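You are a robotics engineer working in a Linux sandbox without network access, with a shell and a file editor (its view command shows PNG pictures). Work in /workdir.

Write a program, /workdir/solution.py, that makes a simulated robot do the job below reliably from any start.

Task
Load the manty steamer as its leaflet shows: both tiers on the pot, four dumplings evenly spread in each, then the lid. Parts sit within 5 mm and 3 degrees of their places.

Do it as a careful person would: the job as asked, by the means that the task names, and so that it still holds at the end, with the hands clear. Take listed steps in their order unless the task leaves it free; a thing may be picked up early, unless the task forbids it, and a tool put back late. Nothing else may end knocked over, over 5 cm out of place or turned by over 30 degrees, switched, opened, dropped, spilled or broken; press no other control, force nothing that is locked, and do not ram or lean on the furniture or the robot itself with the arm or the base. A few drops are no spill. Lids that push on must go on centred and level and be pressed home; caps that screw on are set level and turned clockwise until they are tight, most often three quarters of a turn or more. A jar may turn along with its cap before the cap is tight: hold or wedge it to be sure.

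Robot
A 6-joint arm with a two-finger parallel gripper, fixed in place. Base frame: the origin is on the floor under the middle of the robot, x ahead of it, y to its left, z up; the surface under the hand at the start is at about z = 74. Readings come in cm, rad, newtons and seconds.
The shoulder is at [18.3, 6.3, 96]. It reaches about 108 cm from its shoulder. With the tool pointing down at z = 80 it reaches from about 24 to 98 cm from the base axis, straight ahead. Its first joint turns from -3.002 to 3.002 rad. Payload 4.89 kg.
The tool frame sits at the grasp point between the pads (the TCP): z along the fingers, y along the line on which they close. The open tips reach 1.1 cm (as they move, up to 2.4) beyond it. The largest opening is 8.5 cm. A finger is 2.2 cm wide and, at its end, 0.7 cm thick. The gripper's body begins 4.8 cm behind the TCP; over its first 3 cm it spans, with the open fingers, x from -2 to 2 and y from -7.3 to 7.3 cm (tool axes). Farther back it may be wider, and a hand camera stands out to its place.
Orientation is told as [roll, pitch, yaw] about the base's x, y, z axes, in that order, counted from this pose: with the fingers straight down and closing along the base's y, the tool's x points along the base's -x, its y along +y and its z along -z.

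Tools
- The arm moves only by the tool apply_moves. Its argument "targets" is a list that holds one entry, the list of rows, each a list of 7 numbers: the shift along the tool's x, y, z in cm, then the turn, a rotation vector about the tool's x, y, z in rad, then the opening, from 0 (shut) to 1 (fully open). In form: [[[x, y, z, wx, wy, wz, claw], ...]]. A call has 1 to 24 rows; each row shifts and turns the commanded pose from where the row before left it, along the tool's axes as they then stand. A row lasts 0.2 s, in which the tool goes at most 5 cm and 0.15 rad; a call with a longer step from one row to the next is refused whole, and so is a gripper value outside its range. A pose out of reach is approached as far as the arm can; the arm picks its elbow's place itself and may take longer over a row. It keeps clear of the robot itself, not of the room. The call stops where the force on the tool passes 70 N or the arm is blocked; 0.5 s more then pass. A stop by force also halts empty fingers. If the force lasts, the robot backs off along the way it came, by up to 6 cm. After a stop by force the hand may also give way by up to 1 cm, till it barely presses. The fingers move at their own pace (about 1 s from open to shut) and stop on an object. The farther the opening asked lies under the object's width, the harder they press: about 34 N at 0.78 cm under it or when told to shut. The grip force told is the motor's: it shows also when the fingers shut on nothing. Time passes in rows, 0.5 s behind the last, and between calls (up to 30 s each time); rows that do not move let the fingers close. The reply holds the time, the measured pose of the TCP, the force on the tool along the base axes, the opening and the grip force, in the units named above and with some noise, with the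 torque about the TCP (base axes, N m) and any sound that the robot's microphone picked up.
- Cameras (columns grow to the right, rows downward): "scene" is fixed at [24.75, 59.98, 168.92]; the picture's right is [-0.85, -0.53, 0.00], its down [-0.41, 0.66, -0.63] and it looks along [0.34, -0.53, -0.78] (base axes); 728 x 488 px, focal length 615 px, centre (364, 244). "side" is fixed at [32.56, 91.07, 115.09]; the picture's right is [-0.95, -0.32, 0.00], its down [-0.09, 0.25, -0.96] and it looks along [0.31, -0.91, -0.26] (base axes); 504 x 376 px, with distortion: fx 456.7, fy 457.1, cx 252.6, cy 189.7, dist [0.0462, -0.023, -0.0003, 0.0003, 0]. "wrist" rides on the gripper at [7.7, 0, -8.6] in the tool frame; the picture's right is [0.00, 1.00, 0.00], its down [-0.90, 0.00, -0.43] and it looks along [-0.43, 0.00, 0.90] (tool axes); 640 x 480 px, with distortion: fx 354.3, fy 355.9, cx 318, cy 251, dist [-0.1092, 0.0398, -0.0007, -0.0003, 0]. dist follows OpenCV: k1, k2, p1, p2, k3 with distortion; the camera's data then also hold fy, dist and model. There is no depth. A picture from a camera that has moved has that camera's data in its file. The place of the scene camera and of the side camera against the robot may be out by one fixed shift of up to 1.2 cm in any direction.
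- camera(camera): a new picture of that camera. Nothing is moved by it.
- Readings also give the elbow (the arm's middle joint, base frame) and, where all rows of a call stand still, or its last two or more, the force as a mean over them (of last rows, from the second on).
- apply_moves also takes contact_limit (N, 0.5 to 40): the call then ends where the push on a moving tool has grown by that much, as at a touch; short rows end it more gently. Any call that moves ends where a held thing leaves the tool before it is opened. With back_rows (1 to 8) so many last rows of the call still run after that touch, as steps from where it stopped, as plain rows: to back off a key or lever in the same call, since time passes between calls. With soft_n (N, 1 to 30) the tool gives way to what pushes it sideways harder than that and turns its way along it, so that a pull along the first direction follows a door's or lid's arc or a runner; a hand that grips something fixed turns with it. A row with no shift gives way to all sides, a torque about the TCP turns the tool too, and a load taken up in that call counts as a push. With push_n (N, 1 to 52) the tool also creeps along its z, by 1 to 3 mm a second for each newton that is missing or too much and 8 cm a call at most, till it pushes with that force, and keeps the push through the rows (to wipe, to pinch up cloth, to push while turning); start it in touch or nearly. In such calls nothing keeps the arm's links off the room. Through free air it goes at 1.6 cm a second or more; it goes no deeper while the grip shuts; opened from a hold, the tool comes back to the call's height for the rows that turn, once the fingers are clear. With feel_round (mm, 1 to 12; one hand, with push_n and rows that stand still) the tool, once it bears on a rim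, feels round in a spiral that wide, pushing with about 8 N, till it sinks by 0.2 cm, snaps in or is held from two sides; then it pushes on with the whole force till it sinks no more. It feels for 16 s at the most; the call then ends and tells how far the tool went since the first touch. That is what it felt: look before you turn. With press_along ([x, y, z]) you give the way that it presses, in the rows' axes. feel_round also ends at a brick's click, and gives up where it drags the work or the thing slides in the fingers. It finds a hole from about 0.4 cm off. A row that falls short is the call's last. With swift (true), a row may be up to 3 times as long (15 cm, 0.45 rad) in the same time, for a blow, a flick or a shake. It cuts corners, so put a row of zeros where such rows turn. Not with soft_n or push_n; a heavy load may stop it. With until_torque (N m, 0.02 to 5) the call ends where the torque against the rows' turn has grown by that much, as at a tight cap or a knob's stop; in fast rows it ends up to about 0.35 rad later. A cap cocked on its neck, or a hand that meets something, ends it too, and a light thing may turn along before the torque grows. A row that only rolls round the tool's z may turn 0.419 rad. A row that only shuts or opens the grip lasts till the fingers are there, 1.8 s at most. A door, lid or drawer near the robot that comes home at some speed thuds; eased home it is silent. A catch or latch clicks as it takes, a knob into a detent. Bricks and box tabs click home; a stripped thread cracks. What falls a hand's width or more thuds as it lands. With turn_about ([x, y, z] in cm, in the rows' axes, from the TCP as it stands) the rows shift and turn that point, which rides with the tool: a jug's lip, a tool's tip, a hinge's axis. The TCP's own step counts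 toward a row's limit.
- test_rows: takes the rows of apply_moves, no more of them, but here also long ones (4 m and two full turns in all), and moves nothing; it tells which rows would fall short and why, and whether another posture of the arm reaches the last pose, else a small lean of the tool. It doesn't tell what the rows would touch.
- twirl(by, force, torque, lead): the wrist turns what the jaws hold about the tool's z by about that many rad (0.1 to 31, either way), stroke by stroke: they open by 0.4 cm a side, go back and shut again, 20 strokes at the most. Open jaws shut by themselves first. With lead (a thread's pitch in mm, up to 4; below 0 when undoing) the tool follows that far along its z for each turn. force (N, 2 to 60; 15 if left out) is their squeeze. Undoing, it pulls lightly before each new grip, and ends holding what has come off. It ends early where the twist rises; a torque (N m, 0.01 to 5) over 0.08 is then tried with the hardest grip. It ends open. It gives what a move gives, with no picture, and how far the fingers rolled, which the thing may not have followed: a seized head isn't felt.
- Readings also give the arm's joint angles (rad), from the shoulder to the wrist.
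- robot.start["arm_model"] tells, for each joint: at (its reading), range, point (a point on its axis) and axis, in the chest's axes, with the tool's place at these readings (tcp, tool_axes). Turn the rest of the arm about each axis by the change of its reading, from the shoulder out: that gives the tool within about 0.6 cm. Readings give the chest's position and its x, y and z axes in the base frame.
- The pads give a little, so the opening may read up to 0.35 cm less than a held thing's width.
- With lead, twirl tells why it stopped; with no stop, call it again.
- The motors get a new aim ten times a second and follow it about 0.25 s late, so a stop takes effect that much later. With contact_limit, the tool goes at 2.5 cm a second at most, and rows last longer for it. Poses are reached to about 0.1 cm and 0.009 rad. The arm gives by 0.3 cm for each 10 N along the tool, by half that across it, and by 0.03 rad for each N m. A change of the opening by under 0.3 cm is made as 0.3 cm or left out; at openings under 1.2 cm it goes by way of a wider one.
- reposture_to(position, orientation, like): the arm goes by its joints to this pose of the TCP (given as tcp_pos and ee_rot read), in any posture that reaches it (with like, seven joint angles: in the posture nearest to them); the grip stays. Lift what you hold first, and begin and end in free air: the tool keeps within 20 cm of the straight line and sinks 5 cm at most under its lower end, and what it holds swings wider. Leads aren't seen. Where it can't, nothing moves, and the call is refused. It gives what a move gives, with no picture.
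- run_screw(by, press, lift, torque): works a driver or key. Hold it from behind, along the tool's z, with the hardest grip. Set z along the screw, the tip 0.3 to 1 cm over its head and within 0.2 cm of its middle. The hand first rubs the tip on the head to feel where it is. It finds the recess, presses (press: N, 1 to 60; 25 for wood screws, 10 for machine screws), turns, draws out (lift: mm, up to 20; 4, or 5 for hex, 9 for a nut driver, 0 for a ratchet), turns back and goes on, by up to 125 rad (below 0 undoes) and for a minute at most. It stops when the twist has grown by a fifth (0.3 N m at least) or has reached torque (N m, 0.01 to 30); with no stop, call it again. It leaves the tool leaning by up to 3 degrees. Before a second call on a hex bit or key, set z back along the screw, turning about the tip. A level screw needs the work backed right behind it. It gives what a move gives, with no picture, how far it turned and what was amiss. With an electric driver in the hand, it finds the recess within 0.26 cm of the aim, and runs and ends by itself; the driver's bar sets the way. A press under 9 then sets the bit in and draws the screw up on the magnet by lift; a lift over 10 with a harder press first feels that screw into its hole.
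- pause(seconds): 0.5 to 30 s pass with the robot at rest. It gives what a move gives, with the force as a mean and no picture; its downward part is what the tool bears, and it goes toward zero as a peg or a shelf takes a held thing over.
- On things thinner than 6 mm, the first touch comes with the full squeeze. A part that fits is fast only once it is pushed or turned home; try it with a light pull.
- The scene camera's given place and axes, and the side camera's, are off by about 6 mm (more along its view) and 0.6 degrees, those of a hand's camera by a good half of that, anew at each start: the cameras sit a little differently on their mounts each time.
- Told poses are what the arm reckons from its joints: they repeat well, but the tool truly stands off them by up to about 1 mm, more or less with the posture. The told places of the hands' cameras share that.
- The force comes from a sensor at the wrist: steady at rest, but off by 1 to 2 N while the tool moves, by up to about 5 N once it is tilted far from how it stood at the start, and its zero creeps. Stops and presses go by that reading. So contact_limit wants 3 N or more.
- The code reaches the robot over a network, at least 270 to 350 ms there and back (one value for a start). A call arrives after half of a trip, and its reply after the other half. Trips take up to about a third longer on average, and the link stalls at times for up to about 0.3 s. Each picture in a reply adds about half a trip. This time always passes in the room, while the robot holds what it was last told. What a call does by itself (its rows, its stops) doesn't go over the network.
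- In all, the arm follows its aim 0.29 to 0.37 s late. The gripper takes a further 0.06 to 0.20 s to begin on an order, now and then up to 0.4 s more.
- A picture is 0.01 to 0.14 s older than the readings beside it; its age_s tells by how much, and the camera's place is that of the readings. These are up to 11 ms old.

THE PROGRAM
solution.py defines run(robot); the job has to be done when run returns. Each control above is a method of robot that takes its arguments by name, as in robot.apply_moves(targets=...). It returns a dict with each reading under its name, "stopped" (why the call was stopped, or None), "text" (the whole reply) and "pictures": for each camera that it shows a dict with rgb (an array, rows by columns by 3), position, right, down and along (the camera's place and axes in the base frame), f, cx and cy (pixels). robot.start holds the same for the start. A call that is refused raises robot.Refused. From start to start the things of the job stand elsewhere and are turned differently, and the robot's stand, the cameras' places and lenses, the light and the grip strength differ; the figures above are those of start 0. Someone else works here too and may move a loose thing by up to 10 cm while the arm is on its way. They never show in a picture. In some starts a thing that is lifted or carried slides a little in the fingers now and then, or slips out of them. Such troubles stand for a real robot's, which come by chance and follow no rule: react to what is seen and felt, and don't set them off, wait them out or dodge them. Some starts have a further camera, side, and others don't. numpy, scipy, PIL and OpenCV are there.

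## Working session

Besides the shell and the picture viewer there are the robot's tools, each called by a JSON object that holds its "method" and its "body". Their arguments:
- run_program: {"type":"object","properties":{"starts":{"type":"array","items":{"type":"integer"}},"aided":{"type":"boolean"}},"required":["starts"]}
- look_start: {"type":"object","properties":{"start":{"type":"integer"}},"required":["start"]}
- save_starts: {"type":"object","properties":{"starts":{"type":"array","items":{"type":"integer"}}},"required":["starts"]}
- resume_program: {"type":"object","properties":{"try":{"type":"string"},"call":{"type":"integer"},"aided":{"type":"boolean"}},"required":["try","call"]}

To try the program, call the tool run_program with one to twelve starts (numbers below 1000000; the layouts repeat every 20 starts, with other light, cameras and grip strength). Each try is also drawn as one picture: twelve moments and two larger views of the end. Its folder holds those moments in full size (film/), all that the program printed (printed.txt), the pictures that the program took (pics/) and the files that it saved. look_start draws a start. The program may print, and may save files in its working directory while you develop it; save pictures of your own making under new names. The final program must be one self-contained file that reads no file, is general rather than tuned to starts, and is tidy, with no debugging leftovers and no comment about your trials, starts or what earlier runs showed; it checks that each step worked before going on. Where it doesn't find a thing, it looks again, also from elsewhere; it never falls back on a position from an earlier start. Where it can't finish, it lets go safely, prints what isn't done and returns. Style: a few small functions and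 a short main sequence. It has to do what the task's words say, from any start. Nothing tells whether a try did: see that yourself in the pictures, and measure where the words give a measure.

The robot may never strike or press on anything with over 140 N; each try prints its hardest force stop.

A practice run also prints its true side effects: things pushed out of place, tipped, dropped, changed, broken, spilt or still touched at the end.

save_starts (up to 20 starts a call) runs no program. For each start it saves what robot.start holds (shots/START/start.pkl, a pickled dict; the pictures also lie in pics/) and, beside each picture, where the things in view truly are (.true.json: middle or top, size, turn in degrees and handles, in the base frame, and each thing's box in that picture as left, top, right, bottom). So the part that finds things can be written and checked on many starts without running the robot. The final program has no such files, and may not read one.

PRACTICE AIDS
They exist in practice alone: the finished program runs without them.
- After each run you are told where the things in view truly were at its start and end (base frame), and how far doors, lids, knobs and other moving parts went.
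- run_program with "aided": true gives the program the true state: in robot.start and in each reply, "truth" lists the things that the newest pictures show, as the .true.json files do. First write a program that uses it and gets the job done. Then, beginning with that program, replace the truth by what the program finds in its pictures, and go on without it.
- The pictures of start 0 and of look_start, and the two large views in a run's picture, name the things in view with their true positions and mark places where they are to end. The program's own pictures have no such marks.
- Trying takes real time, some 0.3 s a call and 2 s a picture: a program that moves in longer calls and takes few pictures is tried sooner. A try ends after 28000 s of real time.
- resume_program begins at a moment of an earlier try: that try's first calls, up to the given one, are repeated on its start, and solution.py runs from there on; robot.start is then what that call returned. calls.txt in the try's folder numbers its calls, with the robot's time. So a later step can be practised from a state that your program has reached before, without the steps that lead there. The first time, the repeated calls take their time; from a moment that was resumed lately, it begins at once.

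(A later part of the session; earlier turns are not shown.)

```bash
cd /workdir && sed -n 520,1000p final.py
```

```text
    """Points on the fingers, the gripper's body, the camera and the wrist, in the tool's axes."""
    side, depths = opening / 2, np.r_[2.15, 1, 0:-4.1:-0.5, -4.8, -6.5, -8]
    thick = np.interp(-depths, (1, 3, 4.8, 7.8, 8), (1.1, 1.5, 2, 2, 4))
    wide = side + np.interp(-depths, (-2, 1, 3, 4.8), (0.75, 1.3, 2.6, 3.05))
    points = [(x * u, y * v, z) for x, y, z in zip(thick, wide, depths)
              for u in (-1, 0, 1) for v in ((-1, 1) if z > -4.5 else (-1, -0.5, 0, 0.5, 1))]
    camera = [(x, y, -6.5) for x in (6, 10) for y in (-3, 0, 3)]
    return np.vstack([points, camera, circle(16) * 15 - (0, 0, 20)])


def clearance(points, rings):
    """For each set of points, its distance from upright rings (x, y, inner radius, outer radius, top)."""
    room = np.full(len(points), np.inf)
    for x, y, inner, outer, top in rings:
        radius = np.hypot(points[..., 0] - x, points[..., 1] - y)
        room = np.minimum(room, np.maximum(np.maximum(inner - radius, radius - outer), points[..., 2] - top).min(1))
    return room


# ---------------------------------------------------------------- the kinds of parts
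# stand: height over the table; seat: height over the rim below; opening: of the fingers before the grasp;
# gaps: their range with the part in them; turns: that leave it the same; slack: the tilt, rise and shift up
# to which it counts as seated.

class Tier:
    """Pinched by its wall, well away from the handles."""
    name, stand, seat, opening, gaps = "tier", 0.25, -0.6, 2.5, (0.15, 1.0)
    turns, slack = (0, np.pi), (0.025, 0.3, 2.0)
    grasps = [frame(turn=(0, 0, angle + half)) @ hand_pose((8.9, 0, 4.65), side)
              for angle in np.radians(np.arange(36, 145, 18))
              for half in (0, np.pi) for side in (-np.pi / 2, np.pi / 2)]
    fit, see = staticmethod(fit_tier), staticmethod(see_tiers)


class Lid:
    """Taken by its knob."""
    name, stand, seat, opening, gaps = "lid", 1.22, 0.37, 6.0, (2.6, 3.6)
    turns, slack = np.arange(12) * np.pi / 6, (0.07, 0.5, 0.4)
    grasps = [hand_pose((0, 0, 5.0), yaw) for yaw in turns]
    fit, see = staticmethod(fit_lid), staticmethod(see_lids)


class Dumpling:
    """Taken round its belly, with the fingers closing level and the hand leaning as needed."""
    name, opening, gaps = "dumpling", 6.0, (3.3, 5.1)
    leans = [hand_pose((0, 0, 0), yaw, pitch)
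             for yaw in np.radians(np.arange(0, 360, 10)) for pitch in np.radians(np.arange(-55, 56, 5))]


class Stack:
    """The pot with the tiers that sit on it."""
    name = "pot"


# ---------------------------------------------------------------- the bench

class Bench:
    """What is known of the things on the table, the looking that keeps it true, and the ways between them."""

    def __init__(self, arm):
        self.arm, self.table, self.surveys = arm, TABLE, 0
        self.known = {Stack: [], Tier: [], Lid: [], Dumpling: []}
        self.rims = []  # of the pot and of the tiers that sit on it
        self.inside = []  # the dumplings in the top tier
        self.homes = {}  # where the tiers and the lid stood, by their level in the stack
        self.spare = []  # where the dumplings stood
        self.tried = []  # where the hand has gone for a dumpling
        self.failed = []  # poses of the hand at which a grasp has failed
        self.brought = False  # whether a tier or the lid may lie on the stack, not yet checked
        self.eased = False  # whether it was set down there rather than dropped
        self.uncovered = None  # the last picture of the open stack
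        self.jams = 0  # how often a tier or the lid has stuck above its seat
        self.doubts = 0  # how often one was taken off to see the dumplings again

    def tiers_on(self):
        return len(self.rims[1:])

    def top(self):
        return self.table + POT_HEIGHT + self.tiers_on() * (TIER_HEIGHT + Tier.seat)

    def axis(self):
        """The top rim's pose, put half way back over the pot so that the seats' play does not add up."""
        return shifted(self.rims[-1], offset(self.rims[0], self.rims[-1]) / 2)

    def note(self, rim):
        """Takes in a new measure of the top rim; if it has gone beyond its play, all below have gone along."""
        if self.rims and apart(rim, self.rims[-1]) > 0.6:
            self.rims = [shifted(old, offset(rim, self.rims[-1])) for old in self.rims]
        self.rims[-1:], self.known[Stack] = [rim], [rim]

    def in_line(self):
        x, y, turn = offset(self.rims[-1], self.rims[0])
        return np.hypot(x, y) < 0.38 and abs(turn) < 0.028

    def in_stack(self, pose):
        return any(apart(pose, rim) < RIM_RADIUS for rim in self.known[Stack]) and pose[2, 3] > self.table + 5

    def see(self, kind, view):
        if kind is Stack and self.tiers_on():
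            tiers = see_tiers(view, self.top() - TIER_HEIGHT)
            return [levelled(tier, self.top()) for tier in tiers if abs(tier[2, 3] + TIER_HEIGHT - self.top()) < 1]
        if kind is Stack:
            return see_pots(view, self.top())
        if kind is Dumpling:
            return [pose for pose in see_dumplings(view, self.table + 2.5) if not self.in_stack(pose)]
        return [pose for pose in kind.see(view, self.table + kind.stand) if not self.in_stack(pose)]

    def travel(self, goal, hang=2.4):
        """Goes up, across above everything, and down to the goal."""
        start, end = (self.arm.drawn_in(raised(pose, max(self.top() + hang + 2 - pose[2, 3], 0)))
                      for pose in (self.arm.pose, goal))
        return self.arm.move(start, end, goal)

    def bring(self, goal):
        """Carries a dumpling to just above the goal, as low as the stack and the things on the table allow."""
        line = self.arm.path([goal], 3.5, 0.4)
        points = np.array([carry(hand, hand_points(Dumpling.opening)) for hand in line])
        near = np.linalg.norm(points[..., :2] - self.known[Stack][0][:2, 3], axis=2) < 17
        lifts = (np.where(near, self.top() + 2.5, self.table + 7) - points[..., 2]).max(1)
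        return self.arm.move(*map(raised, line, lifts), raised(goal, min(lifts[-1], TIER_HEIGHT + 0.3)))

    def look_from(self, hand):
        self.travel(self.arm.drawn_in(hand))
        return self.arm.look()

    def look_at(self, pose, height=27, slant=0.22, yaw=None):
        """A picture from about this height over a pose, with the view slanting along the hand's yaw."""
        yaw = bearing(pose) if yaw is None else yaw
        level = max(pose[2, 3] + height - 8.6, self.top() + 4.4)
        ahead = 7.7 - slant * (level + 8.6 - pose[2, 3])
        return self.look_from(hand_pose((*pose[:2, 3] + ahead * np.array([np.cos(yaw), np.sin(yaw)]), level), yaw))

    def survey(self):
        """Looks over the whole table, from other places than the last time."""
        self.arm.opening = 8.5
        views = [self.look_from(hand_pose((x, y, self.table + 44), 0)) for x, y in SURVEYS[self.surveys % 2]]
        self.surveys += 1
        for kind in self.known:
            seen = [(apart(pose, view.pose), pose) for view in views for pose in self.see(kind, view)]
            fresh = []
            for _, pose in sorted(seen, key=lambda entry: entry[0]):
                if all(apart(pose, other) > 3.5 for other in fresh):
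                    fresh.append(pose)
            self.known[kind] = fresh or (self.known[kind] if kind is Stack else [])

    def tries(self, pose):
        return sum(np.linalg.norm((pose - other)[:3, 3]) < 3 for other in self.tried)

    def likeliest(self, kind):
        """The known part of this kind to go for next: the nearest to the stack, overturned or oft tried ones late."""
        def cost(pose):
            return apart(pose, stack) + 20 * (tilt(pose) > np.pi / 2) + 10 * self.tries(pose)
        stack = (self.known[Stack] + [frame()])[0]
        return min(self.known[kind], key=cost, default=None)

    def locate(self, kind):
        """A part of this kind, measured from right above it, and the picture of it."""
        lost = False
        for looks in range(6):
            if lost or all(map(self.tries, self.known[kind])):
                self.survey()
            if (guess := self.likeliest(kind)) is None:
                continue
            view = self.look_at(guess, 22, 0.1) if kind is Dumpling else self.look_at(guess)
            seen = [pose for pose in self.see(kind, view) if apart(pose, guess) < 12]
            others = [pose for pose in self.known[kind]
                      if apart(pose, guess) > 11 and all(apart(pose, new) > 3.5 for new in seen)]
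            lost = kind is Stack and not seen
            self.known[kind] = [guess] if lost else seen + others
            below = [pose for pose in seen if apart(pose, guess) < 3]
            if below and (looks > 1 or below[0] is self.likeliest(kind)):
                return below[0], view
        raise Setback(f"no {kind.name} is to be seen")

    def forget(self, kind, part):
        self.known[kind] = [pose for pose in self.known[kind] if apart(pose, part) > 2]
        self.inside = [pose for pose in self.inside if apart(pose, part) > 2]

    def obstacles(self, place):
        """Upright rings that stand for the known things, leaving out the one at this place."""
        rings, tiers = [], [raised(tier, TIER_HEIGHT) for tier in self.known[Tier] if apart(tier, place) > 0]
        for rim in self.known[Stack] + tiers:
            x, y, z = rim[:3, 3]
            rings.append((x, y, 8.8, 12, z + 0.2) if apart(rim, place) < 8 else (x, y, 0, 9.2, z + 0.2))
            rings += [(*carry(rim, (u, v, 0))[:2], 0, 1.7, z - 0.9) for u in (-10.5, 10.5) for v in (-1, 1)]
        for lid in self.known[Lid]:
            steps = ((9.2, 1.3), (6, 2.6), (1.7, 4.5)) if apart(lid, place) > 0 else ()
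            rings += [(*lid[:2, 3], 0, radius, lid[2, 3] + rise) for radius, rise in steps]
        return rings + [(*pose[:2, 3], 0, 2.4, pose[2, 3] + 1.8)
                        for pose in self.known[Dumpling] + self.inside if apart(pose, place) > 2]

    def choose(self, opening, place, hands, costs=0, ground=()):
        """The best of these poses of the hand that keeps clear of things and is in reach, or None."""
        hands = np.array(hands)
        points = hand_points(opening) @ hands[:, :3, :3].transpose(0, 2, 1) + hands[:, None, :3, 3]
        room = clearance(points, self.obstacles(place))
        twist = np.abs([wrap(hand_angles(hand)[0] - bearing(hand) + 0.3) for hand in hands])
        stretch = np.maximum(np.abs(np.hypot(hands[:, 0, 3], hands[:, 1, 3]) - 62) - 20, 0)
        costs = costs + 0.15 * np.maximum(1.5 - room, 0) + 0.02 * twist + 0.01 * stretch
        for failed in self.failed:
            costs = costs + 0.3 * (np.linalg.norm((hands - failed) * (1, 1, 1, 0.2), axis=(1, 2)) < 0.8)
        fits = (room > 0.1) & (twist < 2.75) & (clearance(points, [(0, 0, 0, 999, self.table), *ground]) > -0.1)
        ranked = [hands[index] for index in np.argsort(costs) if fits[index]]
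        return next((hand for hand in ranked[:30] if self.arm.reaches(hand @ frame((0, 0, -7)), hand)), None)

    def pick(self, kind, part, hand, refit):
        """Takes the part, after a last look from just above it."""
        if hand is None:
            raise Setback(f"there is no room to take the {kind.name}")
        self.arm.opening = kind.opening
        self.failed.append(hand)
        if not self.travel(hand @ frame((0, 0, -6.5))):
            raise Setback(f"the hand does not get to the {kind.name}")
        now = refit(self.arm.look(), part)
        if now is None or apart(now, part) > 1:
            self.failed.pop()
            raise Setback(f"the {kind.name} is no longer where it was")
        self.arm.take(now @ np.linalg.inv(part) @ hand, now, kind)
        self.failed.pop()
        self.forget(kind, part)


# ---------------------------------------------------------------- the steps

def calibrate(bench):
    """Finds the camera's true mount, the table's height and the light's colour from views of a tier."""
    tier, view = bench.locate(Tier)
    views = [view]
    for yaw, pitch, roll in ((-0.2, 0.4, 0), (-1.6, 0.1, 0), (1.0, 0.3, 0.25), (-0.2, 0.2, -0.35)):
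        turned = hand_pose((0, 0, 0), bearing(tier) + yaw, pitch, roll)
        views.append(bench.look_from(frame(tier[:3, 3] - carry(turned @ bench.arm.camera, (0, -4.5, 30))) @ turned))
    fits = [fit_tier(view, tier, 4) for view in views]
    if any(fit is None for fit in fits):
        raise Setback("the tier does not show in every view")
    matches = [match_holes(view.pose, spots(view, fit), fit, 0.15) for view, fit in zip(views, fits)]

    def misfit(values):
        mount, pose = frame(values[:3], values[3:6]), frame(values[6:9], (0, 0, values[9]))
        return np.concatenate([(on_plane(view.told @ mount, rays, pose) - holes)[:, :2].ravel()
                               for view, (rays, holes) in zip(views, matches)])
    fit = least_squares(misfit, [0] * 6 + [*tier[:3, 3], heading(tier)], loss="soft_l1", f_scale=0.03)
    if np.sqrt(np.mean(fit.fun ** 2)) > 0.04:
        raise Setback("the views of the tier do not agree")
    bench.arm.mount, bench.table = frame(fit.x[:3], fit.x[3:6]), fit.x[8] - Tier.stand
    floors = [view.sample(view.rgb, pose, grid(20, 0.25)) + 4 for view, pose in zip(views, fits)]
    bench.arm.white = np.nanmedian([floor / floor[..., 1:2] for floor in floors], axis=(0, 1, 2))
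    bench.surveys = 0
    bench.survey()
    stands = [frame((*pose[:2, 3], bench.table + BOARD)) for pose in bench.known[Dumpling]]
    stands = sorted(stands, key=lambda spot: sum(apart(spot, other) for other in stands))
    bench.spare = [spot for spot in stands if apart(spot, stands[0]) < 25]
    return True


def sits(kind, part, seat):
    """Whether a tier or the lid lies in its seat: level, at that height, and centred."""
    return all(np.less((tilt(part), abs(part[2, 3] - seat[2, 3]), apart(part, seat)), kind.slack))


def put_cover(bench, kind, goal):
    """Brings the held tier or lid to the goal; tells whether it was seen to rest there and let go."""
    arm = bench.arm
    hands = [goal @ frame(turn=(0, 0, turn)) @ np.linalg.inv(arm.held) for turn in kind.turns]
    if (hand := bench.choose(kind.opening, goal, hands)) is None or not bench.travel(raised(hand, 5.5), HANG):
        return False
    goal = hand @ arm.held
    if (seen := kind.fit(arm.look(), arm.pose @ arm.held)) is not None:
        arm.held = np.linalg.inv(arm.pose) @ seen
    hand = goal @ np.linalg.inv(arm.held)
    felt = arm.move(raised(hand, 2)) and arm.lower(hand)
    seen = kind.fit(arm.look(), goal)
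    if seen is None:
        return arm.leave(kind, felt)
    jammed = bench.in_stack(goal) and seen[2, 3] > goal[2, 3] + 0.13 + 0.05 * bench.jams
    bench.jams += jammed
    return arm.leave(kind, sits(kind, seen, goal) and not jammed)


def move_cover(bench, kind, part, on_stack):
    """Moves a tier or the lid onto the stack, or else back to where it stood on the table."""
    hand = bench.choose(kind.opening, part, [part @ grasp for grasp in kind.grasps])
    bench.pick(kind, part, hand, kind.fit)
    bench.brought, bench.eased, home = True, False, bench.homes[bench.tiers_on()]
    if on_stack and put_cover(bench, kind, raised(bench.axis(), kind.seat)):
        bench.eased = True
        return
    if not any(put_cover(bench, kind, home) for _ in range(2)):
        raise Setback(f"the {kind.name} does not come to rest")
    bench.known[kind].append(home)


def fetch_cover(bench, kind):
    part, _ = bench.locate(kind)
    bench.homes[bench.tiers_on()] = levelled(part, bench.table + kind.stand)
    move_cover(bench, kind, part, True)


def shaken(bench, kind, view):
    """Whether the dumplings under the tier or lid last brought may have slid, as it fell there or jolted them."""
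    jolted = kind is Lid and handle_shift(bench.uncovered, view, bench.rims[-1]) > 0.14
    doubt = bench.tiers_on() > 0 and bench.doubts < 2 and (jolted or not bench.eased)
    bench.doubts += doubt
    return doubt


def check_cover(bench, kind):
    """Tells whether the tier or lid last brought sits on the stack, and takes it off if anything is amiss."""
    seat = raised(bench.rims[-1], kind.seat)
    view = bench.look_at(seat, 31)
    fits = [kind.fit(view, pose) for pose in kind.see(view, seat[2, 3])]
    part = next((pose for pose in fits if pose is not None and pose[2, 3] > seat[2, 3] - 3), None)
    if part is not None and (not sits(kind, part, seat) or shaken(bench, kind, view)):
        move_cover(bench, kind, part, False)
        return False
    bench.brought = False
    if part is not None and kind is Tier:
        bench.rims.append(raised(seat, TIER_HEIGHT))
        bench.note(levelled(part, bench.top()))
        bench.inside = []
    return part is not None


def straighten(bench):
    """Lifts the top tier and seats it anew."""
    tier = raised(bench.rims.pop(), -TIER_HEIGHT)
    bench.known[Stack], bench.brought = bench.rims[-1:], True
    move_cover(bench, Tier, tier, True)


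def size_up(bench, dumpling, view):
    """A dumpling's pose. Where no knot shows, it is found from the outlines all round; None if they do not agree."""
    if tilt(dumpling) < np.pi / 2:
        return dumpling
    views = [view] + [bench.look_at(dumpling, 20, 0.55, bearing(dumpling) + yaw) for yaw in (1.8, -0.3, -2.4)]
    pose, matches = fit_any_way(views, dumpling)
    stray = all(apart(pose, place) > 25 for place in bench.known[Stack] + bench.spare[:1])
    return pose if np.median(matches) > (0.75 if stray else 0.4 if bench.in_stack(pose) else 0.55) else None


def nudge(bench, dumpling):
    """Drags a dumpling a little way to where it has more room, with the fingers astride its top."""
    arm, ways = bench.arm, 2.5 * circle(12)
    way = ways[clearance((dumpling[:3, 3] + ways)[:, None], bench.obstacles(dumpling)).argmax()]
    hands = [frame(dumpling[:3, 3] + (0, 0, 0.7) - 2.2 * lean[:3, 2]) @ lean for lean in Dumpling.leans]
    arm.opening, bench.failed = 3.4, []
    hand = bench.choose(arm.opening, dumpling, hands, np.array([np.pi - tilt(hand) for hand in hands]))
    if hand is not None and bench.travel(hand @ frame((0, 0, -5))):
        arm.feel(hand @ frame((0, 0, -1.5)), 2)
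        if arm.feel(hand @ frame((0, 0, 1)), 0.3):
            arm.send(arm.path([frame(way) @ arm.pose], 0.3), push_n=3)
        arm.move(arm.pose @ frame((0, 0, -5)))


def dumpling_grasp(bench, dumpling, view):
    """The pose of the hand that takes a dumpling as nearly along its axis as there is room for, or None."""
    belly, points = carry(dumpling, (0, 0, BELLY)), grid(8, 0.6)
    board = levelled(dumpling, bench.table + BOARD)
    wood = view.sample(view.hue, board, points) > 0.17
    ground = [(x, y, 0, 0.45, z) for x, y, z in carry(board, points[wood])]
    ground.append((*bench.known[Stack][0][:2, 3], 0, RIM_RADIUS, bench.top() - TIER_HEIGHT))
    options = [(lean, back) for lean in Dumpling.leans for back in (1.35, 1.75)]
    hands = [frame(belly - back * lean[:3, 2]) @ lean for lean, back in options]
    costs = [np.arccos(np.clip(-lean[:3, 2] @ dumpling[:3, 2], -1, 1)) + back / 2 for lean, back in options]
    return bench.choose(Dumpling.opening, dumpling, hands, np.array(costs), ground)


def pick_dumpling(bench, dumpling, view):
    def refit(close, guess):
        pose, matches = fit_dumpling([view, close], guess, SHIFT)
        return pose if min(matches) > 0.4 and abs(pose[2, 3] - guess[2, 3]) < 0.8 else None
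    bench.tried.append(dumpling)
    if (dumpling := size_up(bench, dumpling, view)) is None:
        raise Setback("what looked like a dumpling is none")
    if tilt(dumpling) < 0.2:
        dumpling = frame(dumpling[:3, 3])
    hand = dumpling_grasp(bench, dumpling, view)
    if hand is None or sum(apart(failed, dumpling) < 2.5 for failed in bench.failed) > 1:
        nudge(bench, dumpling)
        raise Setback("the dumpling was hemmed in")
    bench.pick(Dumpling, dumpling, hand, refit)
    bench.arm.held[1, 3] = -BELLY * bench.arm.held[1, 2]


def dumpling_hand(bench, spot, most_tilt):
    """The pose of the hand that stands the held dumpling most nearly upright on a free spot, or None."""
    if any(apart(spot, other) < 4.8 for other in bench.known[Dumpling] + bench.inside):
        return None
    hands, tilts = [], []
    for lean in Dumpling.leans:
        dumpling = lean @ bench.arm.held
        if tilt(dumpling) < most_tilt:
            hands.append(frame(spot[:3, 3] + (0, 0, bulge(-dumpling[2, 2])) - dumpling[:3, 3]) @ lean)
            tilts.append(tilt(dumpling))
    ground = [(*spot[:2, 3], 0, 15, spot[2, 3])]
    return bench.choose(Dumpling.opening, spot, hands, np.array(tilts), ground) if hands else None


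def put_dumpling(bench, spot, most_tilt):
    """Stands the held dumpling on a free spot; tells whether it was let go there."""
    hand = dumpling_hand(bench, spot, most_tilt)
    return hand is not None and bench.bring(hand) and bench.arm.leave(Dumpling, bench.arm.lower(hand, 1.5))


def put_aside(bench):
    """Stands the held dumpling as upright as may be where one stood before."""
    for spot in bench.spare:
        if put_dumpling(bench, spot, np.pi):
            bench.known[Dumpling].append(raised(spot, bulge(-1)))
            return
    raise Setback("there is no spot to put the dumpling down")


def fill(bench, view):
    """Tells whether four dumplings stand on their places in the top tier, and otherwise brings or moves one."""
    floor = raised(bench.axis(), -TIER_HEIGHT)
    height = floor[2, 3] + bulge(-1)
    seen = [size_up(bench, pose, view) for pose in see_dumplings(view, height) if bench.in_stack(pose)]
    bench.inside = [pose for pose in seen if pose is not None]
    spots_seen = np.array([view.ground(height, view.pixels(pose[:3, 3]))[:2, 3] for pose in bench.inside])
    errors = np.linalg.norm(spots_seen.reshape(-1, 1, 2) - carry(floor, PLACES)[:, :2], axis=2)
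    pairs = list(zip(*linear_sum_assignment(errors ** 2)))
    wrong = [(one, place) for one, place in pairs if errors[one, place] > 0.3 or tilt(bench.inside[one]) > 0.25]
    if wrong:
        one, place = max(wrong, key=lambda pair: errors[pair] + bench.inside[pair[0]][2, 3])
        pick_dumpling(bench, bench.inside[one], view)
    elif len(pairs) < 4:
        place = min(set(range(4)) - {place for _, place in pairs})
        pick_dumpling(bench, *bench.locate(Dumpling))
    else:
        return True
    if not put_dumpling(bench, floor @ frame(PLACES[place]), 0.25):
        put_aside(bench)
    return False


def load(bench):
    """Looks, makes the move that is due, and tells whether the steamer is loaded."""
    kind = Tier if bench.tiers_on() < 2 else Lid
    if bench.brought:
        return check_cover(bench, kind) and kind is Lid
    rim, bench.uncovered = bench.locate(Stack)
    bench.note(rim)
    if not bench.in_line():
        straighten(bench)
    elif not bench.tiers_on() or fill(bench, bench.uncovered):
        fetch_cover(bench, kind)
    return False


def persist(bench, step, tries):
    """Repeats a step until it sees its work done, or until it has failed too often on end."""
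    failures = 0
    for _ in range(tries):
        try:
            if step(bench):
                return True
            failures = 0
        except (Setback, ValueError, bench.arm.robot.Refused) as trouble:
            print(f"Setback: {trouble}.")
            bench.arm.withdraw()
            if (failures := failures + 1) > 7:
                break
    return False


def run(robot):
    bench = Bench(Arm(robot))
    done = persist(bench, calibrate, 4) and persist(bench, load, 60)
    bench.arm.withdraw()
    if not done:
        print(f"Not done: {bench.tiers_on()} of 2 tiers are on, the top one with "
              f"{len(bench.inside)} of 4 dumplings, and the lid is not.")
```

```bash
cd /workdir && cat inj_j.py; cat devtail.py | head -80; ls runs/038_start93; tail -40 runs/038_start93/log.txt; cat runs/038_start93/printed.txt
```

```text
_rng = np.random.default_rng()
_count = 0
_shift = handle_shift
def handle_shift(*a):
    s = _shift(*a); print("   handle shift", round(float(s), 2)); return s
def inject(robot, where, kw):
    """jolts the top tier once through the lid, just before it is let go"""
    global _count
    rows = kw["targets"][0]
    if where == "fetch_cover>move_cover>put_cover>leave>grip" and rows[0][6] > 0.6 and _count < 1:
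        _count += 1
        a = _rng.uniform(0, 6.28); x, y = 0.9 * np.cos(a), 0.9 * np.sin(a)
        robot.apply_moves(targets=[[[x, y, 0, 0, 0, 0, 0], [0.] * 7, [-x / 2, -y / 2, 0, 0, 0, 0, 0], [0.] * 7]])
        _print("   jolted")
    return robot.apply_moves(**kw)


# ================= development harness (not part of the final program)
import pickle as _pickle, os as _os, json as _json, glob as _glob, sys as _sys, traceback as _tb
np.set_printoptions(precision=2, suppress=True, linewidth=200)
_LINES = []
def dbg(*a):
    _LINES.append("   # " + " ".join(f"{x:.2f}" if isinstance(x, float) else str(x) for x in a))
_print = print
def print(*a):
    dbg(*a); _print(f"[{len(_Log.log)}]", *a)
def _where():
    f, names = _sys._getframe(2), []
    while f and f.f_code.co_name not in ("persist", "run", "load"):
        if not f.f_code.co_name.startswith("<") and f.f_code.co_name not in ("send", "look_from", "travel", "move", "feel", "call"): names.append(f.f_code.co_name)
        f = f.f_back
    return ">".join(names[::-1])
class _Log:
    log = []
    def __init__(self, robot, replay=None):
        self.robot, self.Refused, self.start, self.old, self.files = robot, robot.Refused, robot.start, [], []
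        if replay:
            self.start, old = _pickle.load(open(replay[0] + "/log.pkl", "rb"))
            self.old = old[:replay[1]]
    def __getattr__(self, name):
        def call(**kw):
            n = len(self.log)
            while n < len(self.old) and self.old[n][0] == "test_rows" != name:
                self.log.append(self.old[n]); n += 1
            if n < len(self.old) and name == "test_rows" != self.old[n][0]:
                return {"text": "every row is in reach"}
            if n < len(self.old):
                assert self.old[n][0] == name, (n, name, self.old[n][0])
                reply = dict(self.old[n][2])
                if name == "camera":
                    reply["pictures"] = {k: dict(p, rgb=cv2.imdecode(p["png"], 1)) for k, p in reply["pictures"].items()}
            elif name == "apply_moves" and "inject" in globals():
                reply = inject(self.robot, _where(), kw)
            else:
                reply = getattr(self.robot, name)(**kw)
            keep = dict(reply)
            keep["pictures"] = {k: {**{a: b for a, b in p.items() if a != "rgb"}, "png": cv2.imencode(".png", np.asarray(p["rgb"]))[1]} for k, p in (reply.get("pictures") or {}).items()}
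            self.log.append((name, kw, keep))
            line = f"{n + 1} {_where()}"
            if name == "apply_moves" or name == "pause":
                line += f" n={len(kw.get('targets', [[]])[0])} t={reply.get('t')} p={reply['tcp_pos']} r={np.degrees(reply['ee_rot']).round(1)} gap={reply['finger_gap']} F={reply['contact_force']} M={reply['wrist_torque']}"
                if reply["stopped"]: line += " STOP: " + reply["stopped"][11:50]
                if "reach" in reply["text"]: line += " OUT OF REACH"
            elif name == "test_rows" and "every row is in reach" not in reply["text"]:
                line += " " + reply["text"][:90].replace("\n", " ")
            _LINES.append(line)
            return reply
        return call
_run = run
def run(robot):
    log = _Log(robot, REPLAY)
    try:
        _run(log)
    except Exception:
        _print(_tb.format_exc())
    finally:
        start = dict(log.start); start["pictures"] = {"wrist": start["pictures"]["wrist"]}
        _pickle.dump((start, log.log), open("log.pkl", "wb"))
        open("log.txt", "w").write("\n".join(_LINES) + "\n")
calls.txt
film
film.png
log.pkl
log.txt
pics
printed.txt
solution.py
301 straighten>move_cover>pick>take n=4 t=597.5 p=[64.19, -3.96, 91.02] r=[0.1 0.2 2.8] gap=2.47 F=[-0.2, -0.8, 0.0] M=[0.11, -0.03, 0.01]
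302 straighten>move_cover>pick>take>grip n=1 t=599.1 p=[64.2, -3.96, 91.03] r=[-0.3  0.1  2.9] gap=0.53 F=[0.4, -0.3, 0.2] M=[-0.05, -0.18, 0.07]
303 straighten>move_cover>put_cover>choose>reaches
304 straighten>move_cover>put_cover n=5 t=601.4 p=[64.24, -4.4, 96.54] r=[ 0.2 -0.1  2.3] gap=0.53 F=[0.1, -0.1, -3.6] M=[0.32, 0.02, 0.0]
305 straighten>move_cover>put_cover>look
306 straighten>move_cover>put_cover n=2 t=603.5 p=[64.25, -4.34, 93.02] r=[-0.6  0.   2.3] gap=0.53 F=[0.1, -0.3, -3.3] M=[0.35, 0.01, 0.0]
307 straighten>move_cover>put_cover>lower n=1 t=605.0 p=[64.28, -4.33, 91.85] r=[-0.6  0.   2.3] gap=0.53 F=[0.1, 0.2, -3.2] M=[0.27, 0.02, 0.0]
308 straighten>move_cover>put_cover>lower n=9 t=607.3 p=[64.33, -4.35, 91.03] r=[-0.7  0.1  2.3] gap=0.48 F=[0.2, -0.6, -1.8] M=[0.16, -0.02, 0.0] STOP: row 8: the force on the tool changed by
309 straighten>move_cover>put_cover>look
310 straighten>move_cover>put_cover>leave>grip n=1 t=609.6 p=[64.34, -4.35, 91.05] r=[-0.6  0.1  2.3] gap=2.47 F=[-0.4, -0.1, 0.5] M=[0.02, -0.06, -0.02]
311 straighten>move_cover>put_cover>leave n=3 t=611.2 p=[64.31, -4.36, 96.03] r=[-0.6  0.   2.3] gap=2.47 F=[-0.9, -0.8, -0.3] M=[0.12, -0.14, -0.03]
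312 check_cover>look_at n=7 t=613.6 p=[65.31, -13.49, 108.77] r=[  0.2  -0.2 -11.5] gap=2.47 F=[-0.3, -0.6, -0.2] M=[0.09, -0.04, -0.02]
313 check_cover>look_at>look
314 locate>look_at n=4 t=616.3 p=[66.34, -13.57, 110.02] r=[  0.    0.1 -11.7] gap=2.47 F=[-0.1, -0.1, 0.3] M=[0.0, -0.01, -0.02]
315 locate>look_at>look
316 fetch_cover>locate>look_at>drawn_in>reaches
317 fetch_cover>locate>look_at>drawn_in>reaches
318 fetch_cover>locate>look_at n=11 t=621.1 p=[68.17, -46.36, 95.93] r=[  0.2   0.2 -34.3] gap=2.47 F=[-1.0, 0.0, -0.2] M=[0.0, -0.13, -0.01]
319 fetch_cover>locate>look_at>look
320 fetch_cover>move_cover>choose>reaches
321 fetch_cover>move_cover>pick>drawn_in>reaches
322 fetch_cover>move_cover>pick>drawn_in>reaches
323 fetch_cover>move_cover>pick n=9 t=626.2 p=[67.22, -45.64, 86.78] r=[  0.1  -0.2 -59.7] gap=6.0 F=[-0.4, 0.0, 0.6] M=[0.0, -0.06, 0.01]
324 fetch_cover>move_cover>pick>look
325 fetch_cover>move_cover>pick>take n=4 t=630.3 p=[67.27, -45.72, 80.37] r=[ -0.2   0.2 -60.2] gap=6.0 F=[0.0, -0.2, 0.6] M=[0.05, 0.0, 0.01]
326 fetch_cover>move_cover>pick>take>grip n=1 t=632.5 p=[67.27, -45.72, 80.37] r=[ -0.2   0.2 -60.2] gap=3.17 F=[0.5, -0.3, 0.5] M=[0.02, 0.05, 0.01]
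327 fetch_cover>move_cover>put_cover>choose>reaches
328 fetch_cover>move_cover>put_cover>drawn_in>reaches
329 fetch_cover>move_cover>put_cover n=18 t=637.8 p=[64.64, -13.29, 102.6] r=[  0.1   0.3 -28.6] gap=3.17 F=[-0.2, -0.9, -0.8] M=[0.12, -0.05, -0.01]
330 fetch_cover>move_cover>put_cover>look
331 fetch_cover>move_cover>put_cover n=2 t=639.8 p=[64.71, -13.11, 99.02] r=[ -0.5  -0.6 -28. ] gap=3.17 F=[-1.1, 0.2, -1.2] M=[-0.04, -0.16, 0.01]
332 fetch_cover>move_cover>put_cover>lower n=1 t=641.3 p=[64.76, -13.11, 97.87] r=[ -0.6   0.  -28.5] gap=3.17 F=[-0.2, 0.6, -0.7] M=[-0.08, -0.04, 0.0]
333 fetch_cover>move_cover>put_cover>lower n=9 t=643.7 p=[64.78, -13.15, 97.08] r=[ -0.3   0.  -28.5] gap=3.17 F=[0.1, -0.2, 0.8] M=[-0.06, 0.12, -0.06] STOP: row 8: the force on the tool changed by
334 fetch_cover>move_cover>put_cover>look
335 fetch_cover>move_cover>put_cover>leave>grip n=1 t=646.0 p=[64.79, -13.14, 97.09] r=[ -0.3   0.  -28.5] gap=6.0 F=[-0.2, -0.1, 0.3] M=[0.02, -0.04, -0.01]
336 fetch_cover>move_cover>put_cover>leave n=3 t=647.6 p=[64.74, -13.05, 102.12] r=[ -0.3   0.  -28.5] gap=6.0 F=[-0.4, -0.3, -0.1] M=[0.04, -0.07, -0.03]
337 check_cover>look_at n=6 t=649.9 p=[65.56, -13.37, 114.29] r=[  0.    0.  -11.2] gap=6.0 F=[0.0, 0.1, -0.2] M=[-0.01, -0.01, -0.03]
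338 check_cover>look_at>look
   #    handle shift 0.04
339 withdraw n=2 t=652.3 p=[65.56, -13.38, 114.29] r=[  0.    0.  -11.2] gap=6.0 F=[0.0, 0.0, 0.2] M=[0.0, -0.01, -0.03]
[245] Setback: the fingers have missed the lid.
   jolted
[338]    handle shift 0.04
```

```bash
cd /workdir && for s in 93 95 306 312; do echo == $s; cat runs/038_start$s/printed.txt; done; grep -n "" runs/038_start93/log.txt | sed -n 225,300p | cut -c1-200
```

```text
== 93
[245] Setback: the fingers have missed the lid.
   jolted
[338]    handle shift 0.04
== 95
[80] Setback: the dumpling is no longer where it was.
[215] Setback: the dumpling has slipped out of the fingers.
   jolted
[323]    handle shift 0.0
== 306
   jolted
[329]    handle shift 0.0
== 312
   jolted
[313]    handle shift 0.0
225:225 fill>put_dumpling>dumpling_hand>choose>reaches
226:226 fill>put_dumpling>bring n=24 t=479.7 p=[54.78, -20.62, 96.39] r=[  0.  -10.9 -95.2] gap=4.44 F=[-0.2, -0.1, -0.2] M=[0.02, -0.02, -0.03]
227:227 fill>put_dumpling>bring n=10 t=482.7 p=[61.52, -16.59, 94.29] r=[   0.2    0.  -130.1] gap=4.44 F=[-0.4, 0.0, 0.0] M=[0.01, -0.07, 0.01]
228:228 fill>put_dumpling>lower n=2 t=485.2 p=[61.53, -16.71, 90.68] r=[   0.2    0.  -130. ] gap=4.44 F=[-0.1, -0.3, -0.3] M=[0.04, -0.02, -0.01]
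229:229 fill>put_dumpling>lower n=19 t=488.5 p=[61.47, -16.68, 88.93] r=[   0.2    0.  -130. ] gap=4.44 F=[0.0, -0.7, 0.5] M=[0.05, -0.03, 0.0] STOP: row 12: the force on the tool changed b
230:230 fill>put_dumpling>leave>grip n=1 t=490.1 p=[61.47, -16.69, 88.93] r=[  -0.3    0.2 -130. ] gap=6.0 F=[-0.4, -0.2, 0.2] M=[0.03, -0.06, 0.0]
231:231 fill>put_dumpling>leave n=3 t=491.7 p=[61.52, -16.75, 93.93] r=[  -0.3    0.2 -130. ] gap=6.0 F=[-0.1, -0.4, 0.1] M=[0.06, -0.01, -0.02]
232:232 locate>look_at n=18 t=496.4 p=[66.44, -13.49, 109.91] r=[ -0.2   0.1 -11.4] gap=6.0 F=[0.1, -0.6, -0.4] M=[0.09, 0.0, -0.02]
233:233 locate>look_at>look
234:234 fetch_cover>locate>look_at>drawn_in>reaches
235:235 fetch_cover>locate>look_at>drawn_in>reaches
236:236 fetch_cover>locate>look_at n=10 t=501.2 p=[67.52, -39.74, 95.96] r=[  0.    0.2 -30.5] gap=6.0 F=[-0.4, 0.0, -0.1] M=[0.01, -0.06, 0.0]
237:237 fetch_cover>locate>look_at>look
238:238 fetch_cover>move_cover>choose>reaches
239:239 fetch_cover>move_cover>pick>drawn_in>reaches
240:240 fetch_cover>move_cover>pick>drawn_in>reaches
241:241 fetch_cover>move_cover>pick n=9 t=505.7 p=[66.44, -38.97, 86.76] r=[ -0.2  -0.2 -59.7] gap=6.0 F=[0.0, -0.3, 0.2] M=[0.05, -0.01, 0.01]
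242:242 fetch_cover>move_cover>pick>look
243:243 fetch_cover>move_cover>pick>take n=4 t=509.9 p=[66.54, -38.91, 80.36] r=[  0.4   0.2 -60.2] gap=6.0 F=[-0.2, -0.2, 0.2] M=[0.03, -0.03, 0.01]
244:244 fetch_cover>move_cover>pick>take>grip n=1 t=511.9 p=[66.53, -38.91, 80.36] r=[  0.4   0.2 -60.2] gap=0.0 F=[-0.3, -0.8, 0.2] M=[0.11, -0.05, 0.01]
245:245 fetch_cover>move_cover>pick>take>grip n=1 t=514.1 p=[66.53, -38.91, 80.36] r=[  0.4   0.2 -60.2] gap=6.0 F=[-0.3, -0.4, 0.6] M=[0.05, -0.05, 0.01]
246:   # Setback: the fingers have missed the lid.
247:246 withdraw n=7 t=516.6 p=[66.56, -38.93, 103.99] r=[  0.4   0.2 -60.2] gap=6.0 F=[-0.2, -0.3, -0.4] M=[0.04, -0.04, -0.01]
248:247 locate>look_at>drawn_in>reaches
249:248 locate>look_at n=10 t=520.0 p=[66.44, -13.65, 109.98] r=[  0.1   0.3 -11.6] gap=6.0 F=[-0.3, -0.2, 0.1] M=[0.03, -0.06, 0.0]
250:249 locate>look_at>look
251:250 fetch_cover>locate>look_at>drawn_in>reaches
252:251 fetch_cover>locate>look_at>drawn_in>reaches
253:252 fetch_cover>locate>look_at n=10 t=524.9 p=[67.53, -39.64, 96.05] r=[ -0.3  -0.1 -30.5] gap=6.0 F=[-0.4, -0.3, 0.4] M=[0.05, -0.05, -0.01]
254:253 fetch_cover>locate>look_at>look
255:254 fetch_cover>locate>look_at>drawn_in>reaches
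256:255 fetch_cover>locate>look_at>drawn_in>reaches
257:256 fetch_cover>locate>look_at>drawn_in>reaches
258:257 fetch_cover>locate>look_at n=5 t=528.5 p=[68.07, -46.35, 95.97] r=[  0.4   0.1 -34.2] gap=6.0 F=[-0.3, -0.1, 0.3] M=[0.04, -0.04, 0.01]
259:258 fetch_cover>locate>look_at>look
260:259 fetch_cover>move_cover>choose>reaches
261:260 fetch_cover>move_cover>pick>drawn_in>reaches
262:261 fetch_cover>move_cover>pick>drawn_in>reaches
263:262 fetch_cover>move_cover>pick n=9 t=533.1 p=[67.24, -45.65, 86.8] r=[  0.3  -0.1 -60. ] gap=6.0 F=[0.1, 0.1, 0.0] M=[0.0, 0.0, 0.01]
264:263 fetch_cover>move_cover>pick>look
265:264 fetch_cover>move_cover>pick>take n=4 t=537.2 p=[67.2, -45.67, 80.33] r=[ -0.2   0.4 -60. ] gap=6.0 F=[-0.1, -0.5, 0.6] M=[0.07, -0.02, 0.01]
266:265 fetch_cover>move_cover>pick>take>grip n=1 t=539.1 p=[67.24, -45.66, 80.26] r=[ -0.2   0.4 -60. ] gap=3.17 F=[-0.3, -0.3, 0.5] M=[0.0, 0.02, 0.02]
267:266 fetch_cover>move_cover>put_cover>choose>reaches
268:267 fetch_cover>move_cover>put_cover>drawn_in>reaches
269:268 fetch_cover>move_cover>put_cover n=18 t=544.4 p=[64.74, -13.19, 102.39] r=[ -0.3   0.3 -27.9] gap=3.17 F=[0.0, -1.3, -1.7] M=[0.17, -0.02, -0.02]
270:269 fetch_cover>move_cover>put_cover>look
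271:270 fetch_cover>move_cover>put_cover n=2 t=546.3 p=[64.63, -13.16, 98.89] r=[ -0.6  -0.1 -27.9] gap=3.17 F=[-0.7, 0.1, -0.8] M=[0.0, -0.1, 0.0]
272:271 fetch_cover>move_cover>put_cover>lower n=1 t=547.8 p=[64.71, -13.2, 97.79] r=[ -0.3   0.3 -27.9] gap=3.17 F=[-0.8, -0.1, -1.5] M=[0.02, -0.12, 0.01]
273:272 fetch_cover>move_cover>put_cover>lower n=9 t=550.1 p=[64.8, -13.23, 96.95] r=[ -0.3   0.3 -27.9] gap=3.17 F=[-0.3, -0.4, 0.5] M=[0.09, -0.07, -0.04] STOP: row 7: the force on the tool changed 
274:273 fetch_cover>move_cover>put_cover>look
275:274 fetch_cover>move_cover>put_cover>leave>grip n=1 t=554.3 p=[64.67, -12.72, 96.94] r=[ -0.4   0.2 -27.9] gap=6.0 F=[-0.3, -0.5, 0.4] M=[0.09, -0.06, -0.01]
276:275 fetch_cover>move_cover>put_cover>leave n=3 t=555.9 p=[64.68, -12.74, 101.94] r=[ -0.4   0.2 -27.9] gap=6.0 F=[-0.2, -0.3, 0.3] M=[0.04, -0.03, -0.04]
277:276 check_cover>look_at n=6 t=558.1 p=[65.46, -13.46, 114.38] r=[ -0.1  -0.3 -11.9] gap=6.0 F=[0.1, -0.2, -0.1] M=[0.03, 0.0, -0.02]
278:277 check_cover>look_at>look
279:278 check_cover>move_cover>choose>reaches
280:279 check_cover>move_cover>pick n=6 t=561.4 p=[64.66, -12.93, 103.55] r=[  0.3   0.6 -29.9] gap=6.0 F=[0.3, -0.6, 0.7] M=[0.08, 0.02, 0.01]
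281:280 check_cover>move_cover>pick>look
282:281 check_cover>move_cover>pick>take n=4 t=565.6 p=[64.58, -12.81, 97.05] r=[  0.3   0.6 -29.9] gap=6.0 F=[0.0, 0.1, -0.1] M=[-0.01, -0.01, 0.01]
283:282 check_cover>move_cover>pick>take>grip n=1 t=567.4 p=[64.58, -12.78, 97.03] r=[  0.4   0.2 -29.9] gap=3.17 F=[-0.3, 0.1, 0.8] M=[0.11, -0.07, 0.02]
284:283 check_cover>move_cover>put_cover>choose>reaches
285:284 check_cover>move_cover>put_cover>drawn_in>reaches
286:285 check_cover>move_cover>put_cover n=18 t=572.7 p=[67.29, -45.56, 85.79] r=[  0.2  -0.1 -59.9] gap=3.17 F=[-0.2, -0.5, -1.1] M=[0.07, -0.03, 0.0]
287:286 check_cover>move_cover>put_cover>look
288:287 check_cover>move_cover>put_cover n=2 t=574.6 p=[67.26, -45.5, 82.26] r=[  0.2  -0.1 -59.9] gap=3.17 F=[-0.1, -0.3, -0.9] M=[0.04, -0.03, 0.0]
289:288 check_cover>move_cover>put_cover>lower n=1 t=576.1 p=[67.17, -45.57, 81.2] r=[  0.7   0.4 -59.9] gap=3.17 F=[-0.6, -0.7, -1.1] M=[0.1, -0.09, 0.01]
290:289 check_cover>move_cover>put_cover>lower n=9 t=578.5 p=[67.22, -45.59, 80.32] r=[  0.3  -0.1 -59.8] gap=3.17 F=[0.4, 0.0, 0.6] M=[0.04, -0.1, 0.0] STOP: row 8: the force on the tool changed by
291:290 check_cover>move_cover>put_cover>look
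292:291 check_cover>move_cover>put_cover>leave>grip n=1 t=580.9 p=[67.21, -45.6, 80.32] r=[  0.3  -0.1 -59.8] gap=6.0 F=[0.0, -0.2, 0.6] M=[0.02, -0.01, -0.01]
293:292 check_cover>move_cover>put_cover>leave n=3 t=582.5 p=[67.16, -45.64, 85.34] r=[  0.3  -0.1 -59.8] gap=6.0 F=[-0.3, 0.0, -0.4] M=[0.0, -0.06, -0.02]
294:293 check_cover>look_at>drawn_in>reaches
295:294 check_cover>look_at n=14 t=586.6 p=[65.59, -13.62, 114.47] r=[  0.2   0.  -11.8] gap=6.0 F=[0.1, -0.4, 0.0] M=[0.06, -0.03, 0.0]
296:295 check_cover>look_at>look
297:296 locate>look_at n=4 t=589.1 p=[66.36, -13.63, 109.96] r=[  0.2   0.  -11.8] gap=6.0 F=[0.6, -0.4, 0.6] M=[0.05, 0.07, 0.01]
298:297 locate>look_at>look
299:298 straighten>move_cover>choose>reaches
300:299 straighten>move_cover>pick n=7 t=593.2 p=[64.17, -3.95, 97.5] r=[-0.2  0.   2.5] gap=2.47 F=[0.0, 0.0, 0.8] M=[0.01, -0.01, 0.0]
```

```bash
cd /workdir && cp final.py solution.py && python3 -m py_compile solution.py && python3 -m pyflakes solution.py 2>/dev/null; cat chk.py; md5sum solution.py
```

```text
import sys,numpy as np
# line: start | pot x y yaw | tier x y yaw ; tier x y yaw | lid x y | dumplings x y ...
for line in sys.stdin:
    if not line.strip(): continue
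    n,p,t,l,d=line.split('|')
    p=np.array(p.split(),float); t=np.array(t.replace(';',' ').split(),float).reshape(-1,3); l=np.array(l.split(),float); d=np.array(d.split(),float).reshape(-1,2)
    a=np.radians(p[2]); R=np.array([[np.cos(a),-np.sin(a)],[np.sin(a),np.cos(a)]])
    P=np.array([(3.3,3.3),(3.3,-3.3),(-3.3,3.3),(-3.3,-3.3)])@R.T+p[:2]
    E=np.linalg.norm(d[:,None]-P,axis=2)
    print(n,'tiers mm',(10*np.linalg.norm(t[:,:2]-p[:2],axis=1)).round(1),'deg',((t[:,2]-p[2]+90)%180-90),'lid mm %.1f'%(10*np.linalg.norm(l-p[:2])),'dumplings max mm %.1f'%(10*E.min(1).max()),'per place',np.bincount(E.argmin(1)))
ab9500b78c654358d811c2adb7eb6806  solution.py
```

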